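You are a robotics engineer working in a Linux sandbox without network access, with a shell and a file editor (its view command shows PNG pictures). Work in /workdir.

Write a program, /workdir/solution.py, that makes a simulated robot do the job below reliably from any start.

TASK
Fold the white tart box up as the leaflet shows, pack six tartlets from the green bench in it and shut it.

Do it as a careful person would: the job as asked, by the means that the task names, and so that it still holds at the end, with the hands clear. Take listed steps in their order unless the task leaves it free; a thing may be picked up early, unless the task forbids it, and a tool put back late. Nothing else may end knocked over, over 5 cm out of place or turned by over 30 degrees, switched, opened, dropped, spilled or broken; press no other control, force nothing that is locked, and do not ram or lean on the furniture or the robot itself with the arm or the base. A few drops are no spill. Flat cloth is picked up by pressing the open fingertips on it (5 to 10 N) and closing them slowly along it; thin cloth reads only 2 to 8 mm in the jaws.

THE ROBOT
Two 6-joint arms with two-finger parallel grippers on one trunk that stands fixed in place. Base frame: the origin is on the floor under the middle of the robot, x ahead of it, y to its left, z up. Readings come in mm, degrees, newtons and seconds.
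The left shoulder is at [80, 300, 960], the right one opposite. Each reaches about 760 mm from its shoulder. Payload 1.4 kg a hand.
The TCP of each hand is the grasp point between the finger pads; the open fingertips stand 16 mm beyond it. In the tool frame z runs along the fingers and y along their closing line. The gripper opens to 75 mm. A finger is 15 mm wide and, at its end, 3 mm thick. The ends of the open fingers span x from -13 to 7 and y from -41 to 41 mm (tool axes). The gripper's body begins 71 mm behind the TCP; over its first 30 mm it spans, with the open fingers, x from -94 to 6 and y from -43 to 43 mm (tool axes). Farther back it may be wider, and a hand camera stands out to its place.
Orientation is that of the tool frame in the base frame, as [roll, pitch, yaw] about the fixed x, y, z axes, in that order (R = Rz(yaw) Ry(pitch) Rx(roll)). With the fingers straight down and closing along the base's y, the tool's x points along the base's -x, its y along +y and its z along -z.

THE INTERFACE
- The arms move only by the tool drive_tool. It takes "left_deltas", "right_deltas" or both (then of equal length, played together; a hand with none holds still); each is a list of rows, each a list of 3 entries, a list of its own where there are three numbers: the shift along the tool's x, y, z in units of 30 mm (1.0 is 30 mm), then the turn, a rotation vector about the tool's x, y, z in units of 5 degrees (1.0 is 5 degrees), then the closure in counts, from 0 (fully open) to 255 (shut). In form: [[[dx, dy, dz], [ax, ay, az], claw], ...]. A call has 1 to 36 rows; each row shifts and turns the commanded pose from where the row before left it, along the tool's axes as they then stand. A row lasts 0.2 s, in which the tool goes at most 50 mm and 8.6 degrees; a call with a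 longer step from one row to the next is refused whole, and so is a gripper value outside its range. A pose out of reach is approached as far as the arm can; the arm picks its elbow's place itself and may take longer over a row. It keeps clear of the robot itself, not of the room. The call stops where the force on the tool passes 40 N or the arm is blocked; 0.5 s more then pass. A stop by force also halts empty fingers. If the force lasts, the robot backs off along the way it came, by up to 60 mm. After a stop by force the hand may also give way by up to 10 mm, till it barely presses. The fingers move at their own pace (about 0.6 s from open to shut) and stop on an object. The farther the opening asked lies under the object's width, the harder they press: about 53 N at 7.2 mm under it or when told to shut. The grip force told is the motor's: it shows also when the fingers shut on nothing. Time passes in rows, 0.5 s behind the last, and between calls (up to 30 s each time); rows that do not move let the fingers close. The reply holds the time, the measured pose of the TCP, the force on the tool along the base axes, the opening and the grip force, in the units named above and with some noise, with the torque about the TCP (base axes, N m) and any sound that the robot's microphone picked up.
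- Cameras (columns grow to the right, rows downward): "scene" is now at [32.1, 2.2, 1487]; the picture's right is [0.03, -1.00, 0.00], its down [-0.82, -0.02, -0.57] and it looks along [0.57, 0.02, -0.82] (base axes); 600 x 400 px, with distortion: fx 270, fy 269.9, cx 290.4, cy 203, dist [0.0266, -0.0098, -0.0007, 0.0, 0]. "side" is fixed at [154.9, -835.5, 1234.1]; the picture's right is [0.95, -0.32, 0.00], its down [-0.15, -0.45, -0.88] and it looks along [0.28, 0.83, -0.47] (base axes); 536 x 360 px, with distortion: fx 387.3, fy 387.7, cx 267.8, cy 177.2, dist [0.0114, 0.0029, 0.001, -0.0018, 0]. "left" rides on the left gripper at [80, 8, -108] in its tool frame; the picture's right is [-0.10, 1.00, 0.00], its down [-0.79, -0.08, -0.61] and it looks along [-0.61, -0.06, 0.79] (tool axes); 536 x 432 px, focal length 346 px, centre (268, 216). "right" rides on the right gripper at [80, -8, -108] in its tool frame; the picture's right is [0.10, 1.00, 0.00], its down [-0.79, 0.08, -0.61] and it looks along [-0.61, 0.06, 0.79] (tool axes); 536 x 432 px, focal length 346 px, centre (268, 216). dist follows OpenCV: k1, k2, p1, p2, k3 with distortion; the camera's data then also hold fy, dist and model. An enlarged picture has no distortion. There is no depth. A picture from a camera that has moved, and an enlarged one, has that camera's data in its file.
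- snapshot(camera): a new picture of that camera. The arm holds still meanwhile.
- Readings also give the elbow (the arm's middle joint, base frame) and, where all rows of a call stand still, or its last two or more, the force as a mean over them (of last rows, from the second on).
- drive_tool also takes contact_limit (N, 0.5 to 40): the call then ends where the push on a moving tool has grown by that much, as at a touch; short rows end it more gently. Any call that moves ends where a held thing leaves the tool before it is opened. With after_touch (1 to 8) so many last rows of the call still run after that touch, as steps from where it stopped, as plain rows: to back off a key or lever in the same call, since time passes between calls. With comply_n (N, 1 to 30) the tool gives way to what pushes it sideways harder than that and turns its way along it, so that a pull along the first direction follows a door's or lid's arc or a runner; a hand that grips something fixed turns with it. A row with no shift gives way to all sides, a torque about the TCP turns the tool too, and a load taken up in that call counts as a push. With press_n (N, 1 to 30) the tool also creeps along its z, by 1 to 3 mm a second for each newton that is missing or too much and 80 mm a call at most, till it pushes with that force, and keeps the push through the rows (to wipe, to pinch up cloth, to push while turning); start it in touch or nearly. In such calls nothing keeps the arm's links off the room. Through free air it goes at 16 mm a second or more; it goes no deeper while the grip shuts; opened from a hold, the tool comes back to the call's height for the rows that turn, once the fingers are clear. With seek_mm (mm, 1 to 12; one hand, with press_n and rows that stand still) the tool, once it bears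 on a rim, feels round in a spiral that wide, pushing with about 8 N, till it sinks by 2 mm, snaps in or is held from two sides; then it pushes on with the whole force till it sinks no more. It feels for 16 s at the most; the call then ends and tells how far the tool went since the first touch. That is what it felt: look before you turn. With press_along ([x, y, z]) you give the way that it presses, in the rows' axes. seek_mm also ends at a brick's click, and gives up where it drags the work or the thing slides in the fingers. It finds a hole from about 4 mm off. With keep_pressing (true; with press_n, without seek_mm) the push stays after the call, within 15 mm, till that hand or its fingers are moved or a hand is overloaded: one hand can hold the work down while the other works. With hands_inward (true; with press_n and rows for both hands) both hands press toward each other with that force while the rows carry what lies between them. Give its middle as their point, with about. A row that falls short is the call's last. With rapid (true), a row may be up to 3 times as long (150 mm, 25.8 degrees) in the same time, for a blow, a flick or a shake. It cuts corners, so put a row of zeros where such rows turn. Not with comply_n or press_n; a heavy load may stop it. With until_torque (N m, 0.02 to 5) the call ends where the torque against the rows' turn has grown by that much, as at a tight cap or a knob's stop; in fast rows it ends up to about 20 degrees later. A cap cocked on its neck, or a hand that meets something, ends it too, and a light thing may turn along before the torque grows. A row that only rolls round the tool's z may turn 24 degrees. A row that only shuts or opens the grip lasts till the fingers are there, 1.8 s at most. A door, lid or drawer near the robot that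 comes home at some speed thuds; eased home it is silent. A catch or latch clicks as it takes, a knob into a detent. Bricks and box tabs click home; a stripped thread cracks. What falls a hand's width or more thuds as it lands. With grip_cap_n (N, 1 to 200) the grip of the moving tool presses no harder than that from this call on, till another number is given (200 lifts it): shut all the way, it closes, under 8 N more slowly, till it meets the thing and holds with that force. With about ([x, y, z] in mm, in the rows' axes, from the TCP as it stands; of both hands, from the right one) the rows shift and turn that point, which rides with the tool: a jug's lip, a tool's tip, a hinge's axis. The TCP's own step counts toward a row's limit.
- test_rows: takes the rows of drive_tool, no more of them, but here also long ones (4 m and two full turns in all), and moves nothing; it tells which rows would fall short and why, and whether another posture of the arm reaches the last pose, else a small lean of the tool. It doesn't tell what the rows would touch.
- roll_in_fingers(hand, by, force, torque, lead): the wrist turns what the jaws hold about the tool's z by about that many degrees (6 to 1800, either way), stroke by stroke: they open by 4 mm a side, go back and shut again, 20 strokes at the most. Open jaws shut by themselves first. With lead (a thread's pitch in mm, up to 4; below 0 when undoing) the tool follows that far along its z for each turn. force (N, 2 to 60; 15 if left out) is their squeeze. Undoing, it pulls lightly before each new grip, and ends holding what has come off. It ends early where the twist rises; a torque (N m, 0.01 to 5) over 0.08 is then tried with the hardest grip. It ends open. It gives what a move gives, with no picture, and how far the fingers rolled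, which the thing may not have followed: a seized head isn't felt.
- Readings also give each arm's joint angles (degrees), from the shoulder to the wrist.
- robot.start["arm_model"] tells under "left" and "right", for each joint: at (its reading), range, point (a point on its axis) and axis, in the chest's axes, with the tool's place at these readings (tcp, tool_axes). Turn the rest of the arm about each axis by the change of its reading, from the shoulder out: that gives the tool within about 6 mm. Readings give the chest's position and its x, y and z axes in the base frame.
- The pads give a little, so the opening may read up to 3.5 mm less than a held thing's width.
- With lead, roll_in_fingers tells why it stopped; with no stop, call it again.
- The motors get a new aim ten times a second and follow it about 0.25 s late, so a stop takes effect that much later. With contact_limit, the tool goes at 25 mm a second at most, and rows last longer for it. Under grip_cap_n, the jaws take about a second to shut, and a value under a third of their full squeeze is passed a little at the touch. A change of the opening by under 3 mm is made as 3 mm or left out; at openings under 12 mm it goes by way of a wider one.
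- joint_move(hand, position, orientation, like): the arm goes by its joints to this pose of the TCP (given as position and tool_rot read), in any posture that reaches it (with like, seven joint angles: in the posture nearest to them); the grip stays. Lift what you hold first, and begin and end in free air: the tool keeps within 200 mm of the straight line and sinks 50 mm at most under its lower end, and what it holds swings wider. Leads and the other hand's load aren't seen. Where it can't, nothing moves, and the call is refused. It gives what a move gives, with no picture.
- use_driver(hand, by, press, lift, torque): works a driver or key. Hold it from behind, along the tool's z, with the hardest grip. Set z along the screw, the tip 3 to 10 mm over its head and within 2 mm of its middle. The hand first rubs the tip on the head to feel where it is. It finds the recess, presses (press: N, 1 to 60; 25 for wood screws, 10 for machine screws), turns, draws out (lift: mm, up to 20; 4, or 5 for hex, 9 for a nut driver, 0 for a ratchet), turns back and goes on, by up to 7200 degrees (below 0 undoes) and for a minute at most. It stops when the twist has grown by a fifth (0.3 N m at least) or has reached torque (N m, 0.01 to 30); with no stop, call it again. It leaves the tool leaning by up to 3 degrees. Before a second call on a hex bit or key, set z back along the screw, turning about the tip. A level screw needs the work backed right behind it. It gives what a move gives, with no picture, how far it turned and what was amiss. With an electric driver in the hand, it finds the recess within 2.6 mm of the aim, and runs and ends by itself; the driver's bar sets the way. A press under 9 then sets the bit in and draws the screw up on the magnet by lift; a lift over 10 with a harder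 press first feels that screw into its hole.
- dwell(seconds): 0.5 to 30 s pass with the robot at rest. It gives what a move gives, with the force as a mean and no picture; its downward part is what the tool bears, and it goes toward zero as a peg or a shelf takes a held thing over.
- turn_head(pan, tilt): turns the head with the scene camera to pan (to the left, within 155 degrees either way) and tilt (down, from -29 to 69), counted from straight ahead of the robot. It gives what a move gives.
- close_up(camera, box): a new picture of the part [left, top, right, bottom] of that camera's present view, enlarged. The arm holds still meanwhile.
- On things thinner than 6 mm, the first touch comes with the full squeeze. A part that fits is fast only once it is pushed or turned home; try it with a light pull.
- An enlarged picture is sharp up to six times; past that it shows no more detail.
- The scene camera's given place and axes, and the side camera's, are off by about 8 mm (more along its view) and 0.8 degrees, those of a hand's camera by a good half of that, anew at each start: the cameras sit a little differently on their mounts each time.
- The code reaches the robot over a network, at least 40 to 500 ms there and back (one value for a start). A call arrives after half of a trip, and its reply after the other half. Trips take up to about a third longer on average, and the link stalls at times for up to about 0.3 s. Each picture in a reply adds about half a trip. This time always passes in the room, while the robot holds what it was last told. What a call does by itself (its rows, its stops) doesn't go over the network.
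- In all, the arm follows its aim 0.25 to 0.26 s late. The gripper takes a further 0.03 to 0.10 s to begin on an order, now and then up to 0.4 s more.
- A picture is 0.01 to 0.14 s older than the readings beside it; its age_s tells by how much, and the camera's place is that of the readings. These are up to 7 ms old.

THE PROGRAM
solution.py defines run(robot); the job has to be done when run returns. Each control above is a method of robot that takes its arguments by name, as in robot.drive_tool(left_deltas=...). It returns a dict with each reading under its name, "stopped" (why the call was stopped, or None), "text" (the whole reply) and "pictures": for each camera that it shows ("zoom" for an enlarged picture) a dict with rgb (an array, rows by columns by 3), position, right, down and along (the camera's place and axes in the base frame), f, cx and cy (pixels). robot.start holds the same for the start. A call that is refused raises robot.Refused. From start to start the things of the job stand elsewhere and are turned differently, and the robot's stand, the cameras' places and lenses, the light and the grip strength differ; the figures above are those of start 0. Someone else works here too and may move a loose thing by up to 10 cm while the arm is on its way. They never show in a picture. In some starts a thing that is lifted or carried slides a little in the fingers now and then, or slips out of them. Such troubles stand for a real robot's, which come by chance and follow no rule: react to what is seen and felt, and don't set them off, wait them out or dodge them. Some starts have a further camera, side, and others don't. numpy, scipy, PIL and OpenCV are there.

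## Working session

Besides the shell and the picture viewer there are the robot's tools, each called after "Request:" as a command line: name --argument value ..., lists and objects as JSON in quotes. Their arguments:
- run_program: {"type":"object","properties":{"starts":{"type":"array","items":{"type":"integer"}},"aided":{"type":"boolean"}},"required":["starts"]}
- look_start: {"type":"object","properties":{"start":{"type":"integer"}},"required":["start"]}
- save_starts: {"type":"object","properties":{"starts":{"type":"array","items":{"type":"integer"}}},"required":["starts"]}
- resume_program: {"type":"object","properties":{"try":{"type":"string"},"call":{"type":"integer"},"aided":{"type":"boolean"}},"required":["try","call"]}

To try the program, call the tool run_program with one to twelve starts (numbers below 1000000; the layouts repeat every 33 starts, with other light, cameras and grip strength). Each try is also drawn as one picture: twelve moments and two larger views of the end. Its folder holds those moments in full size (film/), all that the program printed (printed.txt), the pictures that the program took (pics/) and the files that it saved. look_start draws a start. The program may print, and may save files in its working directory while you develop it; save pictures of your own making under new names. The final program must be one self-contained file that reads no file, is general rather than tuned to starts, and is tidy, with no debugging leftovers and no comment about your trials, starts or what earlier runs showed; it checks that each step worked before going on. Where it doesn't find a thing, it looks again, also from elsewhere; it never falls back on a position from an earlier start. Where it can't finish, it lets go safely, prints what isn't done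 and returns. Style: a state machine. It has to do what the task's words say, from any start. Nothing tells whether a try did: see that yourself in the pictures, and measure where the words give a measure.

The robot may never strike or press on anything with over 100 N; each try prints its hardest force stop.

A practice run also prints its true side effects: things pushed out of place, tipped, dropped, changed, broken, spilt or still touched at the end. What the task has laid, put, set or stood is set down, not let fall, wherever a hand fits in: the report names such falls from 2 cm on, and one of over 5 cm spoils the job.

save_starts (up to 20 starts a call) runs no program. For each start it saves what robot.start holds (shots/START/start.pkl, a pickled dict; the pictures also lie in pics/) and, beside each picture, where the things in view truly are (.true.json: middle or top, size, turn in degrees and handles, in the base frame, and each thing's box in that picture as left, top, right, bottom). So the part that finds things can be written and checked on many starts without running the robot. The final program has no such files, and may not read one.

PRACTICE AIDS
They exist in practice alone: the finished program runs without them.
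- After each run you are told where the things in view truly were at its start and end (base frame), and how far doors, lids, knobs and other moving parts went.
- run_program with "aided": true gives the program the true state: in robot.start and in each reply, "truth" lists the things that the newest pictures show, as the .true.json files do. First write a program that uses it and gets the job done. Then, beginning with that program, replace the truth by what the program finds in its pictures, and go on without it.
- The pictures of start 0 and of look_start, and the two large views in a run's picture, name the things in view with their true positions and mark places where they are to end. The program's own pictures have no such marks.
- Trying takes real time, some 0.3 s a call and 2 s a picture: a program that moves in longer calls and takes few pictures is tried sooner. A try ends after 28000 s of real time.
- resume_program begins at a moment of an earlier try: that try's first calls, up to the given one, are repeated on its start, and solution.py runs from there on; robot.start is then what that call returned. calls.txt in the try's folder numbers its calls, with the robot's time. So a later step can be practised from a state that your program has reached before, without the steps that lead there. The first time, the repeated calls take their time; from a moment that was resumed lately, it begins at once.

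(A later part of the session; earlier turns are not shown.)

```bash
cd /workdir; cat src/g_fold.py
```

```text
# ------------------------------------------------------------------ folding

SIDES = ('near side', 'far side')
WINGS = ('far wing', 'near wing')
LOCKED = {'front wall': 90, 'wall top': 83, 'inner wall': 97, 'near side': 89.5, 'far side': 89.5, 'near front ear': 90, 'far front ear': 90}
# Places for the box: farther from the robot than the bench asks for, y, and turn.
WORK_PLACES = [(0, -215, 180), (0, -215, 191), (0, -200, 172), (0, -235, 198), (0, -250, 174), (0, -175, 170), (-15, -250, 198), (15, -215, 191)]
PACKING_PLACES = [(0, -140, 176), (0, -140, 190), (0, -150, 165), (25, -140, 176), (-25, -140, 176), (0, -110, 182), (0, -175, 176)]
INNER_WALL = ('inner wall', (-25, 0, 25), 46, 5)
# The way of the leading fingertip that rolls the front wall over: inward of the crease, height, tilt, opening.
RAISE = [(-135, 40, 52, 0), (-124, 9, 52, 0), (-71, 9, 52, 0), (-65, 24, 52, 0), (-54, 42, 53, 10), (-39, 56, 54, 22), (-23, 64, 55, 30),
         (-6, 68, 55, 34), (12, 67, 52, 38)]
ROLL = [(24, 62, 44, 46), (33, 50, 28, 47), (35, 40, 12, 46), (32, 30, 0, 42)]
SQUEEZE = [(28, 31, 0, 32), (22, 31, 0, 25), (16, 30, 0, 18), (10, 30, 0, 10)]


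class Folding(Hands):
    """The leaflet's steps. Card springs back, so each crease is taken well past where it is to stand, and held there."""

    def work_places(self):
        x = min(max(self.edge + 68, 365), np.interp(-215, PLAN_Y, self.left.fence) - 165)
        return [lying(x + more, y, yaw) for more, y, yaw in WORK_PLACES]

    def packing_places(self):
        return [lying(max(self.edge + 90, 400) + more, y, yaw) for more, y, yaw in PACKING_PLACES]

    def plan_prise(self, name, spots, span, inset):
        """Where the jaws stand astride a panel, how far they can tip, the panel's extent and their opening."""
        arm, crease, angle = self.right, self.box.crease(name), self.box.angles[name]
        extent = span * cos(angle) + CARD / 2 * sin(angle)
        width = min(extent + inset + 10, OPEN)
        level = -np.degrees(CARD / width) - .9
        other, things = self.other(arm), self.standing(*hanging_on(name))

        def most_tilt(choice):
            T = crease @ astride(level, -inset, width, *choice)
            room = arm.leeway([T, T @ shift(z=-55), shift(x=-14) @ T], width, other, things)
            if room <= 3:
                return None
            tilt = next((k for k in range(5, 60, 5) if arm.room(crease @ astride(k, -inset, extent, *choice), extent, other, things) <= 3), 60)
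            return tilt - 5, min(room, 10)

        def score(choice):
            found = most_tilt(choice)
            return found and sum(found) - .2 * abs(choice[1]) - .02 * abs(choice[0])

        choice = best([(a, lean, flip) for a in spots for lean in (0, -15, 15) for flip in (1, -1)], score, 'lifting the ' + name)
        return choice, level, most_tilt(choice)[0], extent, width

    def prise(self, name, spots, span, inset):
        """Lifts a panel that lies on the bench: the jaws take it from its crease to its edge, and the hand tips inward."""
        arm, crease, angle = self.right, self.box.crease(name), self.box.angles[name]
        choice, level, tilt, extent, width = self.plan_prise(name, spots, span, inset)
        forces = (21, 14) if angle < 15 else (13, 10)
        log('prise', name, angle, choice, tilt)
        T, height = crease @ astride(level, -inset, width, *choice), span * sin(angle)
        self.approach(arm, T @ shift(z=-height - 40), T @ shift(z=-height - 12), width)
        self.expect(self.box.bent({name: max(angle + 12, 20)}), name)
        T = shift(z=-3) @ T
        self.move(arm, T @ shift(z=-8), rest=0)
        self.move(arm, [T, (T, None, -forces[0] * UP)], step=5)
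        self.move(arm, T, width=0, rest=5, grip_cap_n=15)
        if angle < 10 and arm.opening > extent + inset:
            self.show(arm, 'stalled')
            self.move(arm, T, width=extent + inset - 4, push=-forces[0] / 3 * UP, rest=3, grip_cap_n=15, yielding=True)
            self.move(arm, [(T, None, -forces[0] * UP), (T, 0)], rest=3, grip_cap_n=15, yielding=True)
        held = arm.opening
        self.show(arm, 'held')
        if held > extent - 11:
            inner = -inset + (width - held) / 2
            self.move(arm, [(shift(z=-3) @ crease @ astride(k, inner, held, *choice), 0, -np.interp(k, [20, 45], forces) * UP)
                            for k in np.r_[np.arange(level + 4, tilt, 4), tilt]], rest=0, twist=9, grip_cap_n=15, yielding=True)
        self.show(arm, 'tilted')
        self.move(arm, [(shift(z=6) @ arm.aim, None, (0, 0, 0)), (shift(z=10) @ arm.aim, min(arm.opening + 16, OPEN))],
                  width=min(arm.opening + 4, OPEN), grip_cap_n=200, yielding=True)
        self.move(arm, T @ shift(z=-55), twist=8, rest=0)

    def plan_pinch(self, name, place):
        """How to close the jaws on a side that stands a little open, and how far it can be folded with the box at place."""
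        arm, crease, angle, span = self.right, self.box.crease(name), self.box.angles[name], WIDTHS[name]
        moved, other, plans = self.box.moved(place).crease(name), self.other(arm), []
        for ahead in 0, 12, 24, 34, 44, 52, 58:
            start = angle + ahead
            if angle < 15 or start > max(95, angle):
                continue
            lowest = max(5 * cos(ahead) / sin(angle), (4 + (span * sin(ahead) + 11) * cos(start)) / sin(start))
            for choice in [(a, lean, flip) for a in (0, -40, 40) for lean in (0, -15, 15, -30, 30) for flip in (1, -1)]:
                overlap = min(span * cos(ahead) - lowest - .12 * abs(choice[1]), 26)
                if overlap < 13:
                    continue
                closing = [jaws_at_edge(crease, span, start, skew, overlap, choice) for skew in np.linspace(ahead, 0, 8)]
                entry = closing[0][0]
                room = arm.leeway([entry, entry @ shift(z=-45), closing[-1]], closing[0][1] + 19, other)
                if room <= 3:
                    continue
                top = next((a for a in range(80, 155, 5) if arm.room(moved @ along_panel(a, span - overlap, *choice), 3, other) <= 3), 155) - 5
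                if top >= 120:
                    value = top + min(room, 10) + .5 * min(overlap, 20) - .2 * ahead - .15 * abs(choice[1]) - .03 * abs(choice[0])
                    plans.append((value, (start, top, closing, (span - overlap, *choice))))
        return max(plans, key=lambda plan: plan[0])[1] if plans else None

    def raise_side(self, name):
        """Prises a side up till the jaws can pinch it; pinched, it takes the box to its work place and is folded."""
        arm, place = self.right, self.work_places()[0]
        plan = self.plan_pinch(name, place)
        if plan is None:
            return self.prise(name, (0, -40, 40), WIDTHS[name], 6)
        start, top, closing, grip = plan
        log('fold', name, start, top, np.round(grip))
        here, there, upright = self.box.crease(name), self.box.moved(place).crease(name), max(start, 80)

        def arc(crease, first, last, count):
            return [crease @ along_panel(a, *grip) for a in np.linspace(first, last, count)]

        poses, widths = zip(*closing)
        self.approach(arm, poses[0] @ shift(z=-45), poses[0] @ shift(z=-30), widths[0] + 19)
        self.expect(self.box.bent({name: sprung(upright)}), name)
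        self.move(arm, poses[0], step=6)
        self.move(arm, [(poses[0], widths[0] + 8)] + list(zip(poses[:1] + poses, widths + (0,))), rest=3, yielding=True)
        self.check_pinch(arm, name)
        self.expect(self.box.moved(place).bent({name: sprung(top) + 3}), *hanging_on(name))
        self.move(arm, arc(here, start, upright, 6) + arc(there, upright, upright, 1), step=14, twist=5)
        self.move(arm, arc(there, upright, top, 10), twist=8)
        self.take(self.robot.dwell(seconds=12))
        self.show(arm, 'top')
        self.move(arm, arc(there, top, 83, 9), twist=8)
        self.let_go(arm, 30, -50 * arm.aim[:3, 2])

    def ear_pose(self, name, angle, side_angle, flip, lean):
        crease = self.box.bent({PANELS[name][0]: side_angle}).crease(name)
        upward = np.sign(crease[2, 1])
        return crease @ along_panel(angle, 41, upward * 29, (90 + lean) * upward, flip)

    def ear_entry(self, name, ahead, side, *grip):
        """The pose in which the open jaws come down on an ear as it stands."""
        angle, halfway = self.box.angles[name], (self.box.angles[PANELS[name][0]] + side) / 2
        return pose(self.ear_pose(name, angle + ahead / 3, halfway, *grip)[:3, 3], self.ear_pose(name, angle + ahead, side, *grip)[:3, :3])

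    def plan_ear(self, name, target, sides):
        """How to pinch an ear from above and turn it to target, and the poses that this takes."""
        arm, angle = self.right, self.box.angles[name]

        def poses(choice):
            ahead, *grip = choice
            return [self.ear_pose(name, a, *grip) for a in np.linspace(angle + ahead, target, 9)] + [
                self.ear_pose(name, 85, *grip) @ shift(z=-40), self.ear_entry(name, *choice) @ shift(z=-42)]

        def score(choice):
            room = arm.leeway(poses(choice), 20)
            return min(room, 10) - .1 * choice[0] - .2 * abs(choice[1] - 86) - .15 * abs(choice[3]) if room > 2.5 else None

        choice = best([(ahead, side, flip, lean) for ahead in (0, 12, 24) for side in sides for flip in (1, -1) for lean in (0, -12, 12)],
                      score, 'folding the ' + name)
        return choice, poses(choice)

    def fold_ear(self, name, choice, target, seconds):
        """Turns an ear about its upright crease, while the other hand holds the box."""
        arm, angle, side = self.right, self.box.angles[name], PANELS[name][0]
        ahead, *grip = choice
        log(name, angle, choice)
        T, entry = self.ear_pose(name, angle + ahead, *grip), self.ear_entry(name, *choice)
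        width = 26 + abs(self.box.angles[side] - grip[0]) * .6 + ahead * .7
        self.approach(arm, entry @ shift(z=-42), entry @ shift(z=-30), width, confirm=False)
        self.move(arm, entry, step=6)
        self.move(arm, (T, 0), step=3, rest=3, yielding=True)
        self.check_pinch(arm, name)
        rest = sprung(target) + seconds / 4
        self.expect(self.box.bent({name: rest}), name, side)
        self.move(arm, [self.ear_pose(name, a, *grip) for a in np.linspace(angle + ahead, target, 21)], twist=8)
        self.take(self.robot.dwell(seconds=seconds))
        self.show(arm, 'top')
        self.move(arm, [self.ear_pose(name, a, *grip) for a in np.linspace(target, rest, 10)], twist=8)
        self.let_go(arm, 26, -45 * arm.aim[:3, 2])

    def fold_front_ear(self, name):
        def plan():
            spots = [(x, -152, CARD) for x in ((35, 0, -30) if name == 'far front ear' else (-60, -30, 0))]
            choice, poses = self.plan_ear(name, 150, (78, 86))
            return choice, self.plan_press(self.left, apply(self.box.place, spots), self.right.sweep(poses, 20))

        if self.ready(plan, self.work_places(), SIDES):
            choice, T = plan()
            self.press(self.left, T, 10)
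            self.look()
            self.fold_ear(name, choice, 150, 5)
            self.release(self.left)

    def fold_back_ear(self, name):
        def plan():
            walls = [wall for wall in (*SIDES, 'front wall') if wall != PANELS[name][0]]
            choice, poses = self.plan_ear(name, 155, (90,))
            return choice, self.plan_grip([self.left], walls, [(self.box.place, self.right.sweep(poses, 10))])

        if self.ready(plan, self.work_places(), SIDES):
            choice, grip = plan()
            self.grip(*grip)
            self.look()
            self.fold_ear(name, choice, 155, 15)
            self.let_go(self.left, 24, 50 * UP)

    def start_inner_wall(self):
        if self.ready(lambda: (self.plan_prise(*INNER_WALL), self.plan_roll()), self.work_places(), SIDES):
            self.prise(*INNER_WALL)

    def plan_upright(self, name, rival):
        """How the jaws stand astride a side with one fingertip on the floor: their pose when open, then their pose and opening
        when they have set the side upright, and how far back they are clear of it."""
        arm, crease, span = self.right, self.box.crease(name), WIDTHS[name]
        things = self.standing(*hanging_on(name))
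        inset, tilt = min(50, OPEN - 10 - span * cos(self.box.angles[name])), 8
        width = CARD / 2 + inset * cos(tilt) + span * cos(95 - tilt)

        def place(choice, opening):
            return shift(z=-2) @ crease @ astride(tilt, -inset, opening, *choice)

        def score(choice):
            room = min(arm.room(place(choice, OPEN), OPEN, rival, things), arm.room(place(choice, OPEN) @ shift(z=-75), OPEN))
            return min(room, 12) - .05 * abs(choice[1]) - .1 * abs(choice[0]) if room > 3 else None

        choice = best([(a, lean, flip) for a in (0, -20, -40) for lean in (0, -15, 15, -28, 28, -40, 40) for flip in (1, -1)],
                      score, 'holding the ' + name)
        return place(choice, OPEN), (place(choice, width), width), span / cos(choice[1])

    def rolling(self, points, lean):
        return [(self.box.crease('front wall') @ leading_tip(*point, 47, lean, 1), point[3]) for point in points]

    def plan_roll(self):
        """The left hand's lean for the roll, and the right hand's hold on the far side."""
        def score(lean):
            room = self.left.leeway(self.rolling(RAISE + ROLL + SQUEEZE, lean), None, None, tartlet_balls(self.tartlets))
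            return min(room, 10) - .2 * abs(lean - 21) if room > 3.5 else None

        lean = best([15, 18, 21, 24, 27, 30], score, 'the front wall')
        self.plan_lock(self.left.sweep(self.rolling(SQUEEZE[-1:], lean), None), 4)
        return lean, self.plan_upright('far side', self.left.sweep(self.rolling(RAISE + ROLL, lean), None))

    def roll_front(self):
        """The left hand shovels the front wall up, rolls the inner wall over the ears and squeezes the two together."""
        if not self.ready(self.plan_roll, self.work_places(), SIDES):
            return
        left, right, path = self.left, self.right, self.rolling
        lean, (T, upright, clear) = self.plan_roll()
        log('roll', lean)
        self.approach(right, T @ shift(z=-clear - 25), T @ shift(z=-clear - 10), OPEN)
        self.move(right, [T @ shift(z=-12), T, (T, None, -14 * UP)], step=8, rest=0)
        self.show(right, 'hold')
        self.look()
        axes = self.box.crease('front wall')[:3, :3]
        raising = [(*item, axes @ unit([-point[1], 0, -point[0]]) * 1.5) for item, point in zip(path(RAISE, lean), RAISE)]
        self.approach(left, raising[0][0], raising[0][0], 0, confirm=False)
        self.expect(self.box.bent({'front wall': 48, 'wall top': 25, 'inner wall': 62}), *hanging_on('front wall'))
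        self.move(left, path(RAISE[1:3], lean), step=9)
        self.move(left, raising[3:-1], step=9, twist=4, yielding=True)
        self.show(left, 'up')
        self.move(right, upright, step=2)
        self.move(left, raising[-1:], step=9, twist=4, yielding=True)
        for item, point in zip(path(ROLL, lean), ROLL):
            for _ in range(4):
                self.track(left, [item], 16, step=9, twist=4, yielding=True)
                if left.pose[2, 3] - left.aim[2, 3] < 6 or point[2] > 20:
                    break
            self.show(left, 'roll')
        self.move(left, left.aim, push=-4 * UP, yielding=True)
        self.move(right, right.aim, width=upright[1] + 7, yielding=True)
        for item in path(SQUEEZE, lean):
            self.move(left, [item], step=9, rest=2, yielding=True)
        self.move(left, left.aim, width=0, push=(0, 0, 0), rest=4, yielding=True)
        self.check_pinch(left, 'rolled wall', 6, 11.5)
        self.let_go(right, OPEN, -70 * right.aim[:3, 2])
        self.mark('squeezed')
        self.lock_front()

    def plan_lock(self, rival, least):
        """Where the right fingertips press on the wall's top. Under load the command lies well beside the hand and needs room, too."""
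        arm, crease = self.right, self.box.crease('front wall')

        def place(choice):
            along, roll, lean = choice
            return fingertips(apply(crease, [-3.5, along, 56]), crease[:3, :3] @ heading(roll), crease[:3, :3] @ [0, sin(lean), -cos(lean)])

        def score(choice):
            room, q = arm.leeway([place(choice), shift(z=40) @ place(choice)], 0, rival), arm.solve(place(choice))
            loaded = gap_between(arm.cover(q + arm.give(q) @ (-30 * UP), 0), rival) / 3 + 2
            return min(room, loaded, 8) - .02 * abs(choice[0]) - 3 * abs(sin(choice[1])) - .2 * choice[2] if room > least else None

        return place(best([(a, roll, lean) for a in (-55, -70, -85) for roll in range(0, 360, 30) for lean in (0, 8, 16)], score, 'the wall top'))

    def lock_front(self):
        """The right hand presses on the rolled wall's top while the left one works the inner wall till both tabs click home."""
        left, right = self.left, self.right
        T = self.plan_lock(np.vstack([left.cover(q, 12) for q in (left.goal, left.joints)]), 0)
        slack, inward = self.box, -self.box.crease('front wall')[:3, 0]
        self.expect(self.box.bent(LOCKED))
        self.move(right, right.aim, width=0, rest=2)
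        self.press(right, T, 20, confirm=False)
        if right.pose[2, 3] < T[2, 3] - 13:
            raise Setback('the fingertips missed the top of the front wall')
        for attempt in range(8):
            if self.clicks > 1:
                break
            if attempt == 1:
                self.move(left, shift(z=BENCH + 13 - apply(left.pose, [0, 0, TIP])[2]) @ left.aim, step=6, yielding=True)
            if attempt in (2, 4, 6):
                T = shift(*inward * {2: 2, 4: -5, 6: 3}[attempt]) @ T
                self.move(right, [(right.aim, None, (0, 0, 0)), shift(z=8) @ T], step=5)
                self.settle(right)
                self.move(right, [shift(z=-3) @ T, (shift(z=-3) @ T, None, -14 * UP)], step=5, rest=0)
            self.move(left, left.aim, width=0, rest=5, grip_cap_n=200 if attempt % 2 else 5, yielding=True)
            self.move(right, right.aim, push=-28 * UP, rest=2)
            self.show(right, 'pressed')
            self.move(left, left.aim, width=12.5, rest=4, grip_cap_n=200, yielding=True)
            self.show(left, 'eased')
        self.before = slack
        self.release(right)
        self.let_go(left, 26 if self.clicks > 1 else 60, 55 * UP)

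    def locked(self):
        return self.clicks > 1 and self.box.angles['front wall'] > 76

    def plan_back(self):
        """The right hand's poses that roll the tray, held by a side, from flat to upright over its back crease."""
        arm, box = self.right, self.box
        hinge = box.crease('back wall')

        def poses(choice, count):
            slide, wall, *grip = choice
            T = box.crease(wall) @ along_panel(90, 23, 0, *grip)
            return [hinge @ shift(-slide * min(a / 25, 1), 0, min(a / 4, 2)) @ spin([0, 1, 0], a) @ invert(hinge) @ T for a in np.linspace(0, 90, count)]

        def score(choice):
            room = arm.leeway(poses(choice, 7), 9, self.other(arm))
            return min(room, 12) - .1 * abs(choice[2]) - .02 * choice[0] if room > 3 else None

        return poses(best([(slide, wall, lean, flip) for slide in (60, 120) for wall in SIDES for lean in (-30, -15, 15, 30) for flip in (1, -1)],
                          score, 'raising the back wall'), 19)

    def raise_back(self):
        """Rolls the tray over its back crease while the lid lies on the bench, and sets it down again."""
        if not self.ready(self.plan_back, self.work_places(), SIDES):
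            return
        arm, poses = self.right, self.plan_back()
        self.grip(arm, poses[0])
        self.expect(self.box.bent({'back wall': 39}), 'back wall')
        arm.way_down = arm.aim
        self.move(arm, poses, step=14, twist=5)
        self.take(self.robot.dwell(seconds=20))
        self.show(arm, 'top')
        self.move(arm, poses[::-1], step=14, twist=5)
        self.let_go(arm, 24, 50 * UP)

    def plan_lid_fold(self, box, name, target, rival=None):
        """How the right hand pinches a wing from its upper end, or the flap from its edge: its pose by the panel's angle."""
        arm, start = self.right, box.angles[name]

        def place(choice, angle, part):
            _, tilt, along, lean, flip = choice
            crease = box.bent({'back wall': box.angles['back wall'] + tilt * part}).crease(name)
            return crease @ along_panel(angle, 22 if name == 'flap' else 29, along, lean, flip)

        def poses(choice):
            path = [place(choice, np.interp(t, [0, 1], [start + choice[0], target]), t) for t in np.linspace(0, 1, 7)]
            return path + [path[0] @ shift(z=-50), place(choice, sprung(target), 0) @ shift(z=-45)]

        def score(choice):
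            room = arm.leeway(poses(choice), 20, rival)
            return min(room, 10) - .15 * choice[0] - .06 * abs(choice[1]) - .02 * abs(choice[2]) if room > 3 else None

        if name == 'flap':
            grips = [(tilt, along, lean, flip) for tilt in (0, -15, -30) for along in (0, -40, 40) for lean in (0, -25, 25) for flip in (1, -1)]
        else:
            up = 1 if name == 'near wing' else -1
            grips = [(tilt, up * 38, up * lean, up) for tilt in (0, 15, 30) for lean in (72, 62, 82)]
        choice = best([(ahead, *grip) for ahead in (0, 15, 30) for grip in grips], score, 'folding the ' + name)
        return choice[0], lambda angle, part: place(choice, angle, part), poses(choice)

    def fold_on_lid(self, name, target, seconds):
        """Folds a wing or the flap, while the left hand holds the tray."""
        arm, start = self.right, self.box.angles[name]
        ahead, place, _ = self.plan_lid_fold(self.box, name, target, self.other(arm))
        entry = pose(place(start + ahead / 3, 0)[:3, 3], place(start + ahead, 0)[:3, :3])
        self.approach(arm, entry @ shift(z=-50), entry @ shift(z=-32), 30 + .7 * ahead, confirm=False)
        self.move(arm, entry, step=6)
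        self.move(arm, (place(start + ahead, 0), 0), step=3, rest=3, yielding=True)
        self.check_pinch(arm, name)
        rest = sprung(target) + seconds / 5
        self.expect(self.box.bent({name: rest}), name)
        self.move(arm, [place(np.interp(t, [0, 1], [start + ahead, target]), t) for t in np.linspace(0, 1, 20)], twist=8)
        self.take(self.robot.dwell(seconds=seconds))
        self.show(arm, 'top')
        self.move(arm, [place(np.interp(t, [0, 1], [rest, target]), t) for t in np.linspace(1, 0, 10)], twist=8)
        self.let_go(arm, 30, -45 * arm.aim[:3, 2])
        self.park(arm)

    def plan_wings(self, names):
        """Where the tray is held tipped for the wings, and the left hand's grip on it."""
        for more, y, yaw in (0, -160, 125), (-20, -160, 125), (0, -160, 115), (20, -160, 125), (-20, -190, 120):
            tipped = lying(max(self.edge + 110, 432) + more, y, yaw) @ shift(y=-80) @ spin([1, 0, 0], 15) @ shift(y=80)
            with suppress(Setback):
                swept = np.vstack([self.right.sweep(self.plan_lid_fold(self.box.moved(tipped), name, 157)[2], 20) for name in names])
                return tipped, self.plan_grip([self.left], ['front wall'], [(tipped, swept), (self.packing_places()[0], None)])
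        raise Setback('no pose of the hands will do for the wings')

    def fold_wings(self, names):
        """The left hand turns the tray and tips it forward, which brings the wings within the right hand's reach."""
        if not self.ready(partial(self.plan_wings, names), self.work_places() + self.packing_places(), SIDES):
            return
        tipped, grip = self.plan_wings(names)
        self.grip(*grip)
        self.carry(self.left, tipped)
        for name in names:
            self.look(lifted=True)
            self.fold_on_lid(name, 157, 30)
        self.look(lifted=True)
        self.carry(self.left, self.packing_places()[0])
        self.let_go(self.left, 24, 50 * UP)

    def fold_flap(self):
        def plan():
            swept = self.right.sweep(self.plan_lid_fold(self.box, 'flap', 124)[2], 20)
            return self.plan_grip([self.left], ['front wall'], [(self.box.place, swept)])

        if self.ready(plan, self.packing_places(), (*SIDES, 'front wall')):
            self.grip(*plan())
            self.look()
            self.fold_on_lid('flap', 124, 1)
            self.let_go(self.left, 24, 50 * UP)
```

```bash
cd /workdir; cat src/i_shut.py src/j_job.py src/z_run.py; cat dev/lab.py
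```

```text
# ------------------------------------------------------------------ shutting

SHUT = {'back wall': 89, 'lid': 91, 'flap': 88}
TILTED = {'back wall': 90, 'lid': 60}
AJAR = {'back wall': 50, 'lid': 38, 'flap': 66}
# Ways of a hand's inner fingertip: inward of a wall's crease, height, tilt, opening.
BACKING = [(-45, 70, 60, 0), (-20, 41, 60, 0), (-4, 39, 60, 0)]
PRESS_HOME = [(40, 74, 20, 29), (39, 74, 3, 33), (34, 66, 3, 44), (32, 58, 3, 44), (32, 51, 3, 44)]


def lid_slope(box):
    return 180 - box.angles['back wall'] - box.angles['lid']


def over_the_lid(last):
    """The way of the fingertip that comes up from behind the lid and turns it to this angle."""
    return [(-205, 130, 45, 56), (-150, 80, 45, 56), (-80, 90, 45, 56)] + [
        (45 * sin(a) - 4.4 * cos(a), 49.6 + 45 * cos(a) + 4.4 * sin(a), 45, 56) for a in last * np.array([0, .21, .43, .64, .83, 1, 1])]


def from_front(box, name, point):
    """How far inward of the front crease, and how high, a point is that is given along a panel from its crease."""
    x, _, z = apply(invert(box.crease('front wall')) @ box.crease(name) @ spin([0, -1, 0], box.angles[name]), point)
    return np.array([-x, z])


def on_flap(box, angle):
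    """Where a fingertip holds the flap at this angle."""
    return from_front(box.bent({'flap': angle}), 'flap', [27, 0, -CARD / 2])


def trailing(tip, width):
    """The point of a hand's way at which its outer fingertip is at tip."""
    return (*(tip + width * sin(45)), 45, width)


def lowering(box, tip):
    """The way on which the outer fingertip goes down with the lid, from tip to just over the front wall's top."""
    hinge = from_front(box, 'lid', [0, 0, 0])
    radius = np.linalg.norm(tip - hinge)
    return [trailing(np.array([hinge[0] - np.sqrt(radius ** 2 - (z - hinge[1]) ** 2), z]), 30) for z in np.linspace(tip[1], 53, 8)]


class Shutting(Packing):
    """The right hand pushes the lid over. The left one, astride the lid's end, steers the flap in behind the front wall."""

    def tips(self, wall, points, choice):
        return [(self.box.crease(wall) @ leading_tip(*point, *choice), point[3]) for point in points]

    def plan_tips(self, arm, wall, points, rival=None):
        """Where along a wall, with which lean and which way round a hand best goes through these points."""
        def score(choice):
            room = arm.leeway(self.tips(wall, points, choice), None, rival)
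            return min(room, 10) - .1 * abs(choice[1]) - .05 * abs(choice[0]) if room > 3 else None

        return best([(along, lean, flip) for along in (0, -30, 30) for lean in (0, -12, 12, -24, 24, -36, 36) for flip in (1, -1)],
                    score, 'shutting the lid')

    def plan_shut(self):
        """The right hand's way over the lid, the left one's way to back the front wall, and its choice for the flap."""
        way, tilted = over_the_lid(70 - max(self.box.angles['lid'], 0) / 5), self.box.bent(TILTED)
        pushing = self.tips('back wall', way, self.plan_tips(self.right, 'back wall', way))
        backing = self.tips('front wall', BACKING, self.plan_tips(self.left, 'front wall', BACKING, self.right.sweep(pushing, None)))
        points = [trailing(on_flap(tilted, angle), 37) for angle in (10, 45, 120)] + lowering(tilted, on_flap(tilted, 115))[::7] + PRESS_HOME
        return pushing, backing, self.plan_tips(self.left, 'front wall', points, self.right.sweep(pushing[-1:], None))

    def push_lid_over(self, pushing, backing):
        """Leaves the lid about 30 degrees open under one right fingertip, with the other one behind the back wall."""
        left, right, onward = self.left, self.right, -self.box.crease('back wall')[:3, 0]
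        self.approach(left, backing[0][0], backing[1][0], 0)
        self.move(left, backing[2], step=6)
        self.reach(right, *pushing[0])
        self.expect(self.box.bent(AJAR), 'back wall', 'lid')
        self.move(right, pushing[1:3], step=15)
        self.move(right, pushing[3], step=15, push=2 * onward)
        self.move(left, left.aim, push=-2 * onward)
        self.track(right, pushing[4:], 7, step=8)
        self.move(right, right.aim, push=right.push - onward * (right.push @ onward - .5))
        self.move(left, backing[0], push=(0, 0, 0), rest=0)
        self.show(right, 'over')
        self.box, self.before = self.box.bent(TILTED), None

    def slope_lid(self):
        """Brings the lid to a slope at which the flap can swing in over the front wall."""
        for _ in range(4):
            self.expect(self.box, *LID)
            self.look()
            slope = lid_slope(self.box)
            if 20 < slope < 36:
                return
            self.move(self.right, shift(z=np.clip((30 - slope) / 1.5, -8, 8)) @ self.right.aim, step=3)
        raise Setback('the lid does not stand as it should')

    def tuck_flap(self, choice):
        """Folds the flap under, and lowers the lid till the flap is behind the front wall."""
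        left, box = self.left, self.box
        tips = [on_flap(box, angle) for angle in np.linspace(min(box.angles['flap'], 70) - 16, 112, 9)]
        (first, width), *arc = self.tips('front wall', [trailing(tip, 37) for tip in tips], choice)
        self.approach(left, first @ shift(z=-25), first, width, confirm=False)
        self.track(left, arc, 8, step=6, yielding=True)
        self.show(left, 'under')
        way = self.tips('front wall', lowering(box, tips[-1]), choice)
        self.move(left, way[:1], yielding=True)
        self.track(left, way[1:], 10, step=6, rest=0, yielding=True)
        for _ in range(4):
            if left.pose[2, 3] - left.aim[2, 3] > 2.5:
                self.track(left, way[-1:], 10, yielding=True)
        self.show(left, 'tuck')
        if left.pose[2, 3] - left.aim[2, 3] > 7:
            raise Setback('the flap did not go in behind the front wall')
        self.move(left, self.tips('front wall', PRESS_HOME[:2], choice), step=8, push=(0, 0, 0), yielding=True)
        self.show(left, 'turned')

    def press_home(self, choice):
        """Presses the lid down till it is level with the walls, and lets its crease settle there."""
        left = self.left
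        *way, (near, width), (home, _) = self.tips('front wall', PRESS_HOME[2:], choice)
        self.move(left, way + [(near, width)], step=8, yielding=True)
        for depth in range(2, 26, 2):
            if left.pose[2, 3] < home[2, 3] + 1:
                break
            self.move(left, shift(z=-depth) @ near, yielding=True)
        self.show(left, 'pressed')
        self.take(self.robot.dwell(seconds=15))

    def press_lid(self):
        """Finishes a lid whose flap is in."""
        choice = self.plan_tips(self.left, 'front wall', PRESS_HOME[2:])
        (T, width), = self.tips('front wall', PRESS_HOME[2:3], choice)
        self.approach(self.left, shift(z=60) @ T, shift(z=25) @ T, width)
        self.expect(self.box.bent(SHUT), *LID)
        self.press_home(choice)
        self.release(self.left)

    def shut(self):
        if lid_slope(self.box) < 15:
            return self.press_lid()
        if not self.ready(self.plan_shut, self.packing_places(), SIDES, tolerance=70, lift=0):
            return
        pushing, backing, choice = self.plan_shut()
        log('shut', choice)
        self.push_lid_over(pushing, backing)
        try:
            self.slope_lid()
            self.mark('lid')
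            self.tuck_flap(choice)
            self.press_home(choice)
            self.move(self.right, self.right.aim @ shift(z=-50), push=(0, 0, 0), yielding=True)
            self.release(self.left)
        finally:
            self.box, self.before = self.box.bent(AJAR), None
            self.expect(self.box.bent(SHUT), *LID)

    def pack(self):
        """Packs where the box can also be shut."""
        def plan():
            return self.plan_packing(), self.plan_shut()

        if any(map(self.in_tray, self.tartlets)) and alike(self.box.place, self.packed_at, 30):
            self.pack_next()
        elif self.ready(plan, self.packing_places(), SIDES, lift=0):
            self.packed_at = self.box.place
            self.pack_next()

# ------------------------------------------------------------------ the job as a state machine

State = namedtuple('State', 'goal reached action tries')


class Job(Shutting):
    """In each state the robot looks, and acts till it sees the state's goal reached; then it goes on to the next state."""

    def __init__(self, robot):
        super().__init__(robot)
        self.state, self.tries, self.surveyed, self.informed = 0, 0, False, False
        self.packed_at = np.eye(4)

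    def states(self):
        def folding(name, least, action, tries):
            return State(f'folding the {name}', lambda: self.box.angles[name] >= least, partial(self.with_room, action), tries)

        def slack_wings():
            return [name for name in WINGS if self.box.angles[name] < 88]

        return [
            State('finding the box and the tartlets', lambda: self.surveyed, self.survey, 5),
            State('making room for the box', lambda: not any(map(self.in_the_way, self.tartlets)), self.make_room, 12),
            *[folding(name, 73, partial(self.raise_side, name), 12) for name in SIDES],
            *[folding(name, 68, partial(self.fold_front_ear, name), 10) for name in ('far front ear', 'near front ear')],
            folding('inner wall', 22, self.start_inner_wall, 12),
            State('locking the front wall', self.locked, partial(self.with_room, self.roll_front), 10),
            *[folding(name, 78, partial(self.fold_back_ear, name), 10) for name in ('far back ear', 'near back ear')],
            folding('back wall', 30, self.raise_back, 8),
            State('folding the wings', lambda: not slack_wings(), lambda: self.fold_wings(slack_wings()), 8),
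            State('folding the flap', lambda: self.box.angles['flap'] >= 52, self.fold_flap, 8),
            State('packing the six tartlets', lambda: sum(map(self.seated, self.tartlets)) == 6, self.pack, 30),
            State('shutting the box', lambda: lid_slope(self.box) < 2.5, self.shut, 8),
        ]

    def survey(self):
        self.aim_head()
        self.find_blank()
        self.calibrate()
        if len(self.tartlets) != 6:
            raise Setback('six tartlets are not to be seen')
        self.surveyed = True

    def observe(self):
        with suppress(Setback):
            self.park(self.right)
        self.park(self.left)
        self.park(self.right)
        if self.surveyed:
            self.look()
            self.find_tartlets()
            if self.locked():
                self.box = self.box.bent(LOCKED)
        self.informed = True

    def recover(self):
        """Sets down what the hands hold, lets go and backs off."""
        for arm in self.right, self.left:
            if arm.way_down is not None and arm.opening > 1:
                with suppress(Setback, self.robot.Refused):
                    self.move(arm, arm.way_down, push=(0, 0, 0), step=12, twist=4)
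            if arm.pose[2, 3] < BENCH + 150:
                with suppress(Setback, self.robot.Refused):
                    arm.goal = arm.joints.copy()
                    self.let_go(arm, np.clip(arm.opening + 12, 60, OPEN) * (arm.opening > 1), -75 * arm.aim[:3, 2])
            arm.way_down = None

    def work(self):
        states = self.states()
        while self.state < len(states):
            state = states[self.state]
            if self.informed and state.reached():
                self.state, self.tries, self.awkward = self.state + 1, 0, []
                self.mark(state.goal)
            elif self.tries == state.tries:
                print('Not done:', '; '.join(state.goal for state in states[self.state:]))
                return
            else:
                self.tries += 1
                try:
                    if not self.informed:
                        self.observe()
                    if not state.reached():
                        self.informed = False
                        state.action()
                        self.observe()
                        self.mishaps = 0
                except (Setback, self.robot.Refused) as trouble:
                    print(f'Setback in {state.goal}: {trouble}')
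                    self.trouble(trouble)
                    self.awkward += [self.box.place] if self.surveyed else []
                    self.mishaps += 1
                    self.recover()
        print('The box is folded, packed and shut.')

def run(robot):
    Job(robot).work()
import pickle,zlib,time
LOG = open('log.txt', 'w')
np.set_printoptions(precision=1, suppress=True, linewidth=200)
def log(*a):
    if not a: return
    print(*[round(float(x),1) if isinstance(x,(float,np.floating)) else x for x in a], file=LOG); LOG.flush()
RESUME=None;TRACE=12
def short(k): return ''.join(x[0] for x in k.split())
class Counter:
    def __init__(s,robot,n): s._r=robot; s.n=n; s.start=robot.start; s.Refused=robot.Refused; s.known={}; s.B=None; s.tilt=0; s.tarts=[]; s.t=0; s.note(robot.start)
    def note(s,r):
        s.t=r.get('time',s.t)
        for t in r.get('truth',[]):
            if 'now' in t and 'tart box' in t['name']:
                s.known[t['name'][15:].replace('right','near').replace('left','far').replace('lid wing','wing').replace('lid flap','flap').replace('tuck ','')]=t['now']
            if t['name']=='white tart box': s.B=pose([t['centre'][0],t['centre'][1],750],turn(UP,t['yaw'])) if t['tilt']<6 else pose(t['centre'],turn(UP,t['yaw'])@turn([1,0,0],t['tilt']))@shift(z=-1.4); s.tilt=t['tilt']
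        ta=[t['centre']+[t['tilt']] for t in r.get('truth',[]) if t['name']=='tartlet']
        if ta: s.tarts=ta
        if r.get('stopped'): log('  !!',r['stopped'][:150])
        for l in r.get('text','').split('\n'):
            if any(k in l for k in('sound','hear','click','short','thud')): log('  !!',l[:160])
    def __getattr__(s,k):
        f=getattr(s._r,k)
        def g(**kw):
            s.n+=1; B=s.B; r=f(**kw); s.note(r)
            if 'pictures' in r and r['pictures']: s.pic=list(r['pictures'].values())[0]
            if B is not None and np.linalg.norm(s.B[:3,3]-B[:3,3])>TRACE: log('  ~moved',(s.B[:2,3]-B[:2,3]).round(),k,where())
            return r
        return g
def where(tb=None):
    import traceback
    return [f.name+':'+str(f.lineno) for f in (traceback.extract_tb(tb) if tb else traceback.extract_stack()) if f.name not in('g','send','move','run','main','<module>','withdraw','where','<lambda>','work') and 'solution' in f.filename][-3:]
KINDS=('Arm','Box','Lens')
def dump(o):
    if type(o).__name__ in KINDS: return (type(o).__name__,{k:dump(v) for k,v in o.__dict__.items()})
    return o
def undump(o):
    if isinstance(o,tuple) and len(o)==2 and isinstance(o[0],str) and o[0] in KINDS:
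        x=object.__new__(globals()[o[0]]); x.__dict__.update({k:undump(v) for k,v in o[1].items()}); return x
    return o
class Lab:
    "mixin for experiments: compares with the truth, marks for resuming"
    G=np.eye(4);verbose=False;watch=()
    def __init__(s,robot):
        s.marks={};s.looks=[];s.t0=time.time()
        if RESUME:
            d=pickle.loads(zlib.decompress(RESUME[1])); s.robot=Counter(robot,RESUME[0]); s.robot.known,s.robot.B,s.robot.tarts=d.pop('_truth')
            s.__dict__.update({k:undump(v) for k,v in d.items()}); s.reading=robot.start
        else: super().__init__(Counter(robot,0))
    def mark(s,name):
        d={k:dump(v) for k,v in s.__dict__.items() if k not in('robot','marks','reading','looks','result','t0','verbose','watch','setbacks','sightings')}; d['_truth']=(s.robot.known,s.robot.B,s.robot.tarts)
        s.marks[s.robot.n]=(s.robot.n,zlib.compress(pickle.dumps(d))); pickle.dump(s.marks,open('marks.pkl','wb')); log(f'@{s.robot.n}',name,f't={s.robot.t:.0f}/{time.time()-s.t0:.0f}')
    def trouble(s,e):
        log('SETBACK',str(e)[:110],where(e.__traceback__),s.truth());s.setbacks=getattr(s,'setbacks',0)+1
        if s.setbacks>s.patience: raise SystemExit('patience')
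    patience=5
    def truth(s):
        R=s.robot
        if R.B is None: return ''
        return f"box{R.B[:2,3].round()} y{bearing(R.B[:,0])%360:.0f} t{R.tilt:.0f} "+' '.join(f"{short(k)}={v:.0f}" for k,v in R.known.items() if (k in s.unsure or k in s.watch))
    def show(s,arm,tag=''):
        B=invert(s.box.place if s.robot.B is None else s.G@s.robot.B); M=arm.pose; w=arm.opening
        if tag in('picked','set','left'):
            t=np.array(s.robot.tarts);p=apply(s.G,t[:,:3]);i=np.linalg.norm(p-M[:3,3],axis=1).argmin();H=frame(UP,-M[:3,0])
            return log('   >',tag,'tart-tcp',H.T@(p[i]-M[:3,3]),'in box',apply(B,p[i]).round(),'tilt',t[i,3],'err',H.T@(M[:3,3]-arm.aim[:3,3]),'w',w,'g',s.reading[arm.hand+'_gripper_force'])
        log('   >',tag,arm.hand[0],'tips',apply(B@M,[0,w/2,16]).round(),apply(B@M,[0,-w/2,16]).round() if w>4 else '','err',(B[:3,:3]@(M[:3,3]-arm.aim[:3,3])).round(),'F',(B[:3,:3]@s.reading[arm.hand+'_ft_force']).round(),'w',w,'g',round(s.reading[arm.hand+'_gripper_force']),s.truth())
    def note(s,arm,error,band):
        open('settle.txt','a').write(' '.join(map(str,[SIGN[arm.hand],*np.r_[arm.goal,error,band,arm.way,arm.trim.ravel()].round(2)]))+'\n')
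    def adjust(s):
        super().adjust()
        if s.robot.B is not None: s.G=s.box.place@invert(s.robot.B)
    def report(s,view,box,agreed,shown,lifted):
        R=s.robot;T=None if R.B is None else Box(s.G@R.B,dict(R.known))
        pic={**R.pic,'rgb':cv2.imencode('.png',R.pic['rgb'])[1]}
        s.looks.append(dict(n=R.n,pic=pic,camera=view.camera,open=np.packbits(view.open>0),guess=dump(s.box),before=dump(s.before),unsure=s.unsure,lifted=lifted,truth=dump(T),found=dump(box)))
        pickle.dump(s.looks,open('looks.pkl','wb'))
        names=[k for k in NAMES if k in s.unsure or (T and abs(T.angles[k]-box.angles[k])>(4,8)[k in('wall top','inner wall')])]
        log(f' {"conf" if lifted=="confirm" else "look"}{R.n} {agreed/(shown+10):.2f}',box.place[:2,3].round(),round(bearing(box.place[:,0])%360),'e',offset(T.place,box.place)[[0,1,5]].round() if T else '',
            ' '.join(f"{short(k)}={box.angles[k]:.0f}"+(f"({T.angles[k]:.0f})" if T else '') for k in names))

def run(robot):
    s=X(robot)
    try: s.main()
    except (Exception,SystemExit) as e: log('FAILED',repr(e)[:200],where(e.__traceback__))
```

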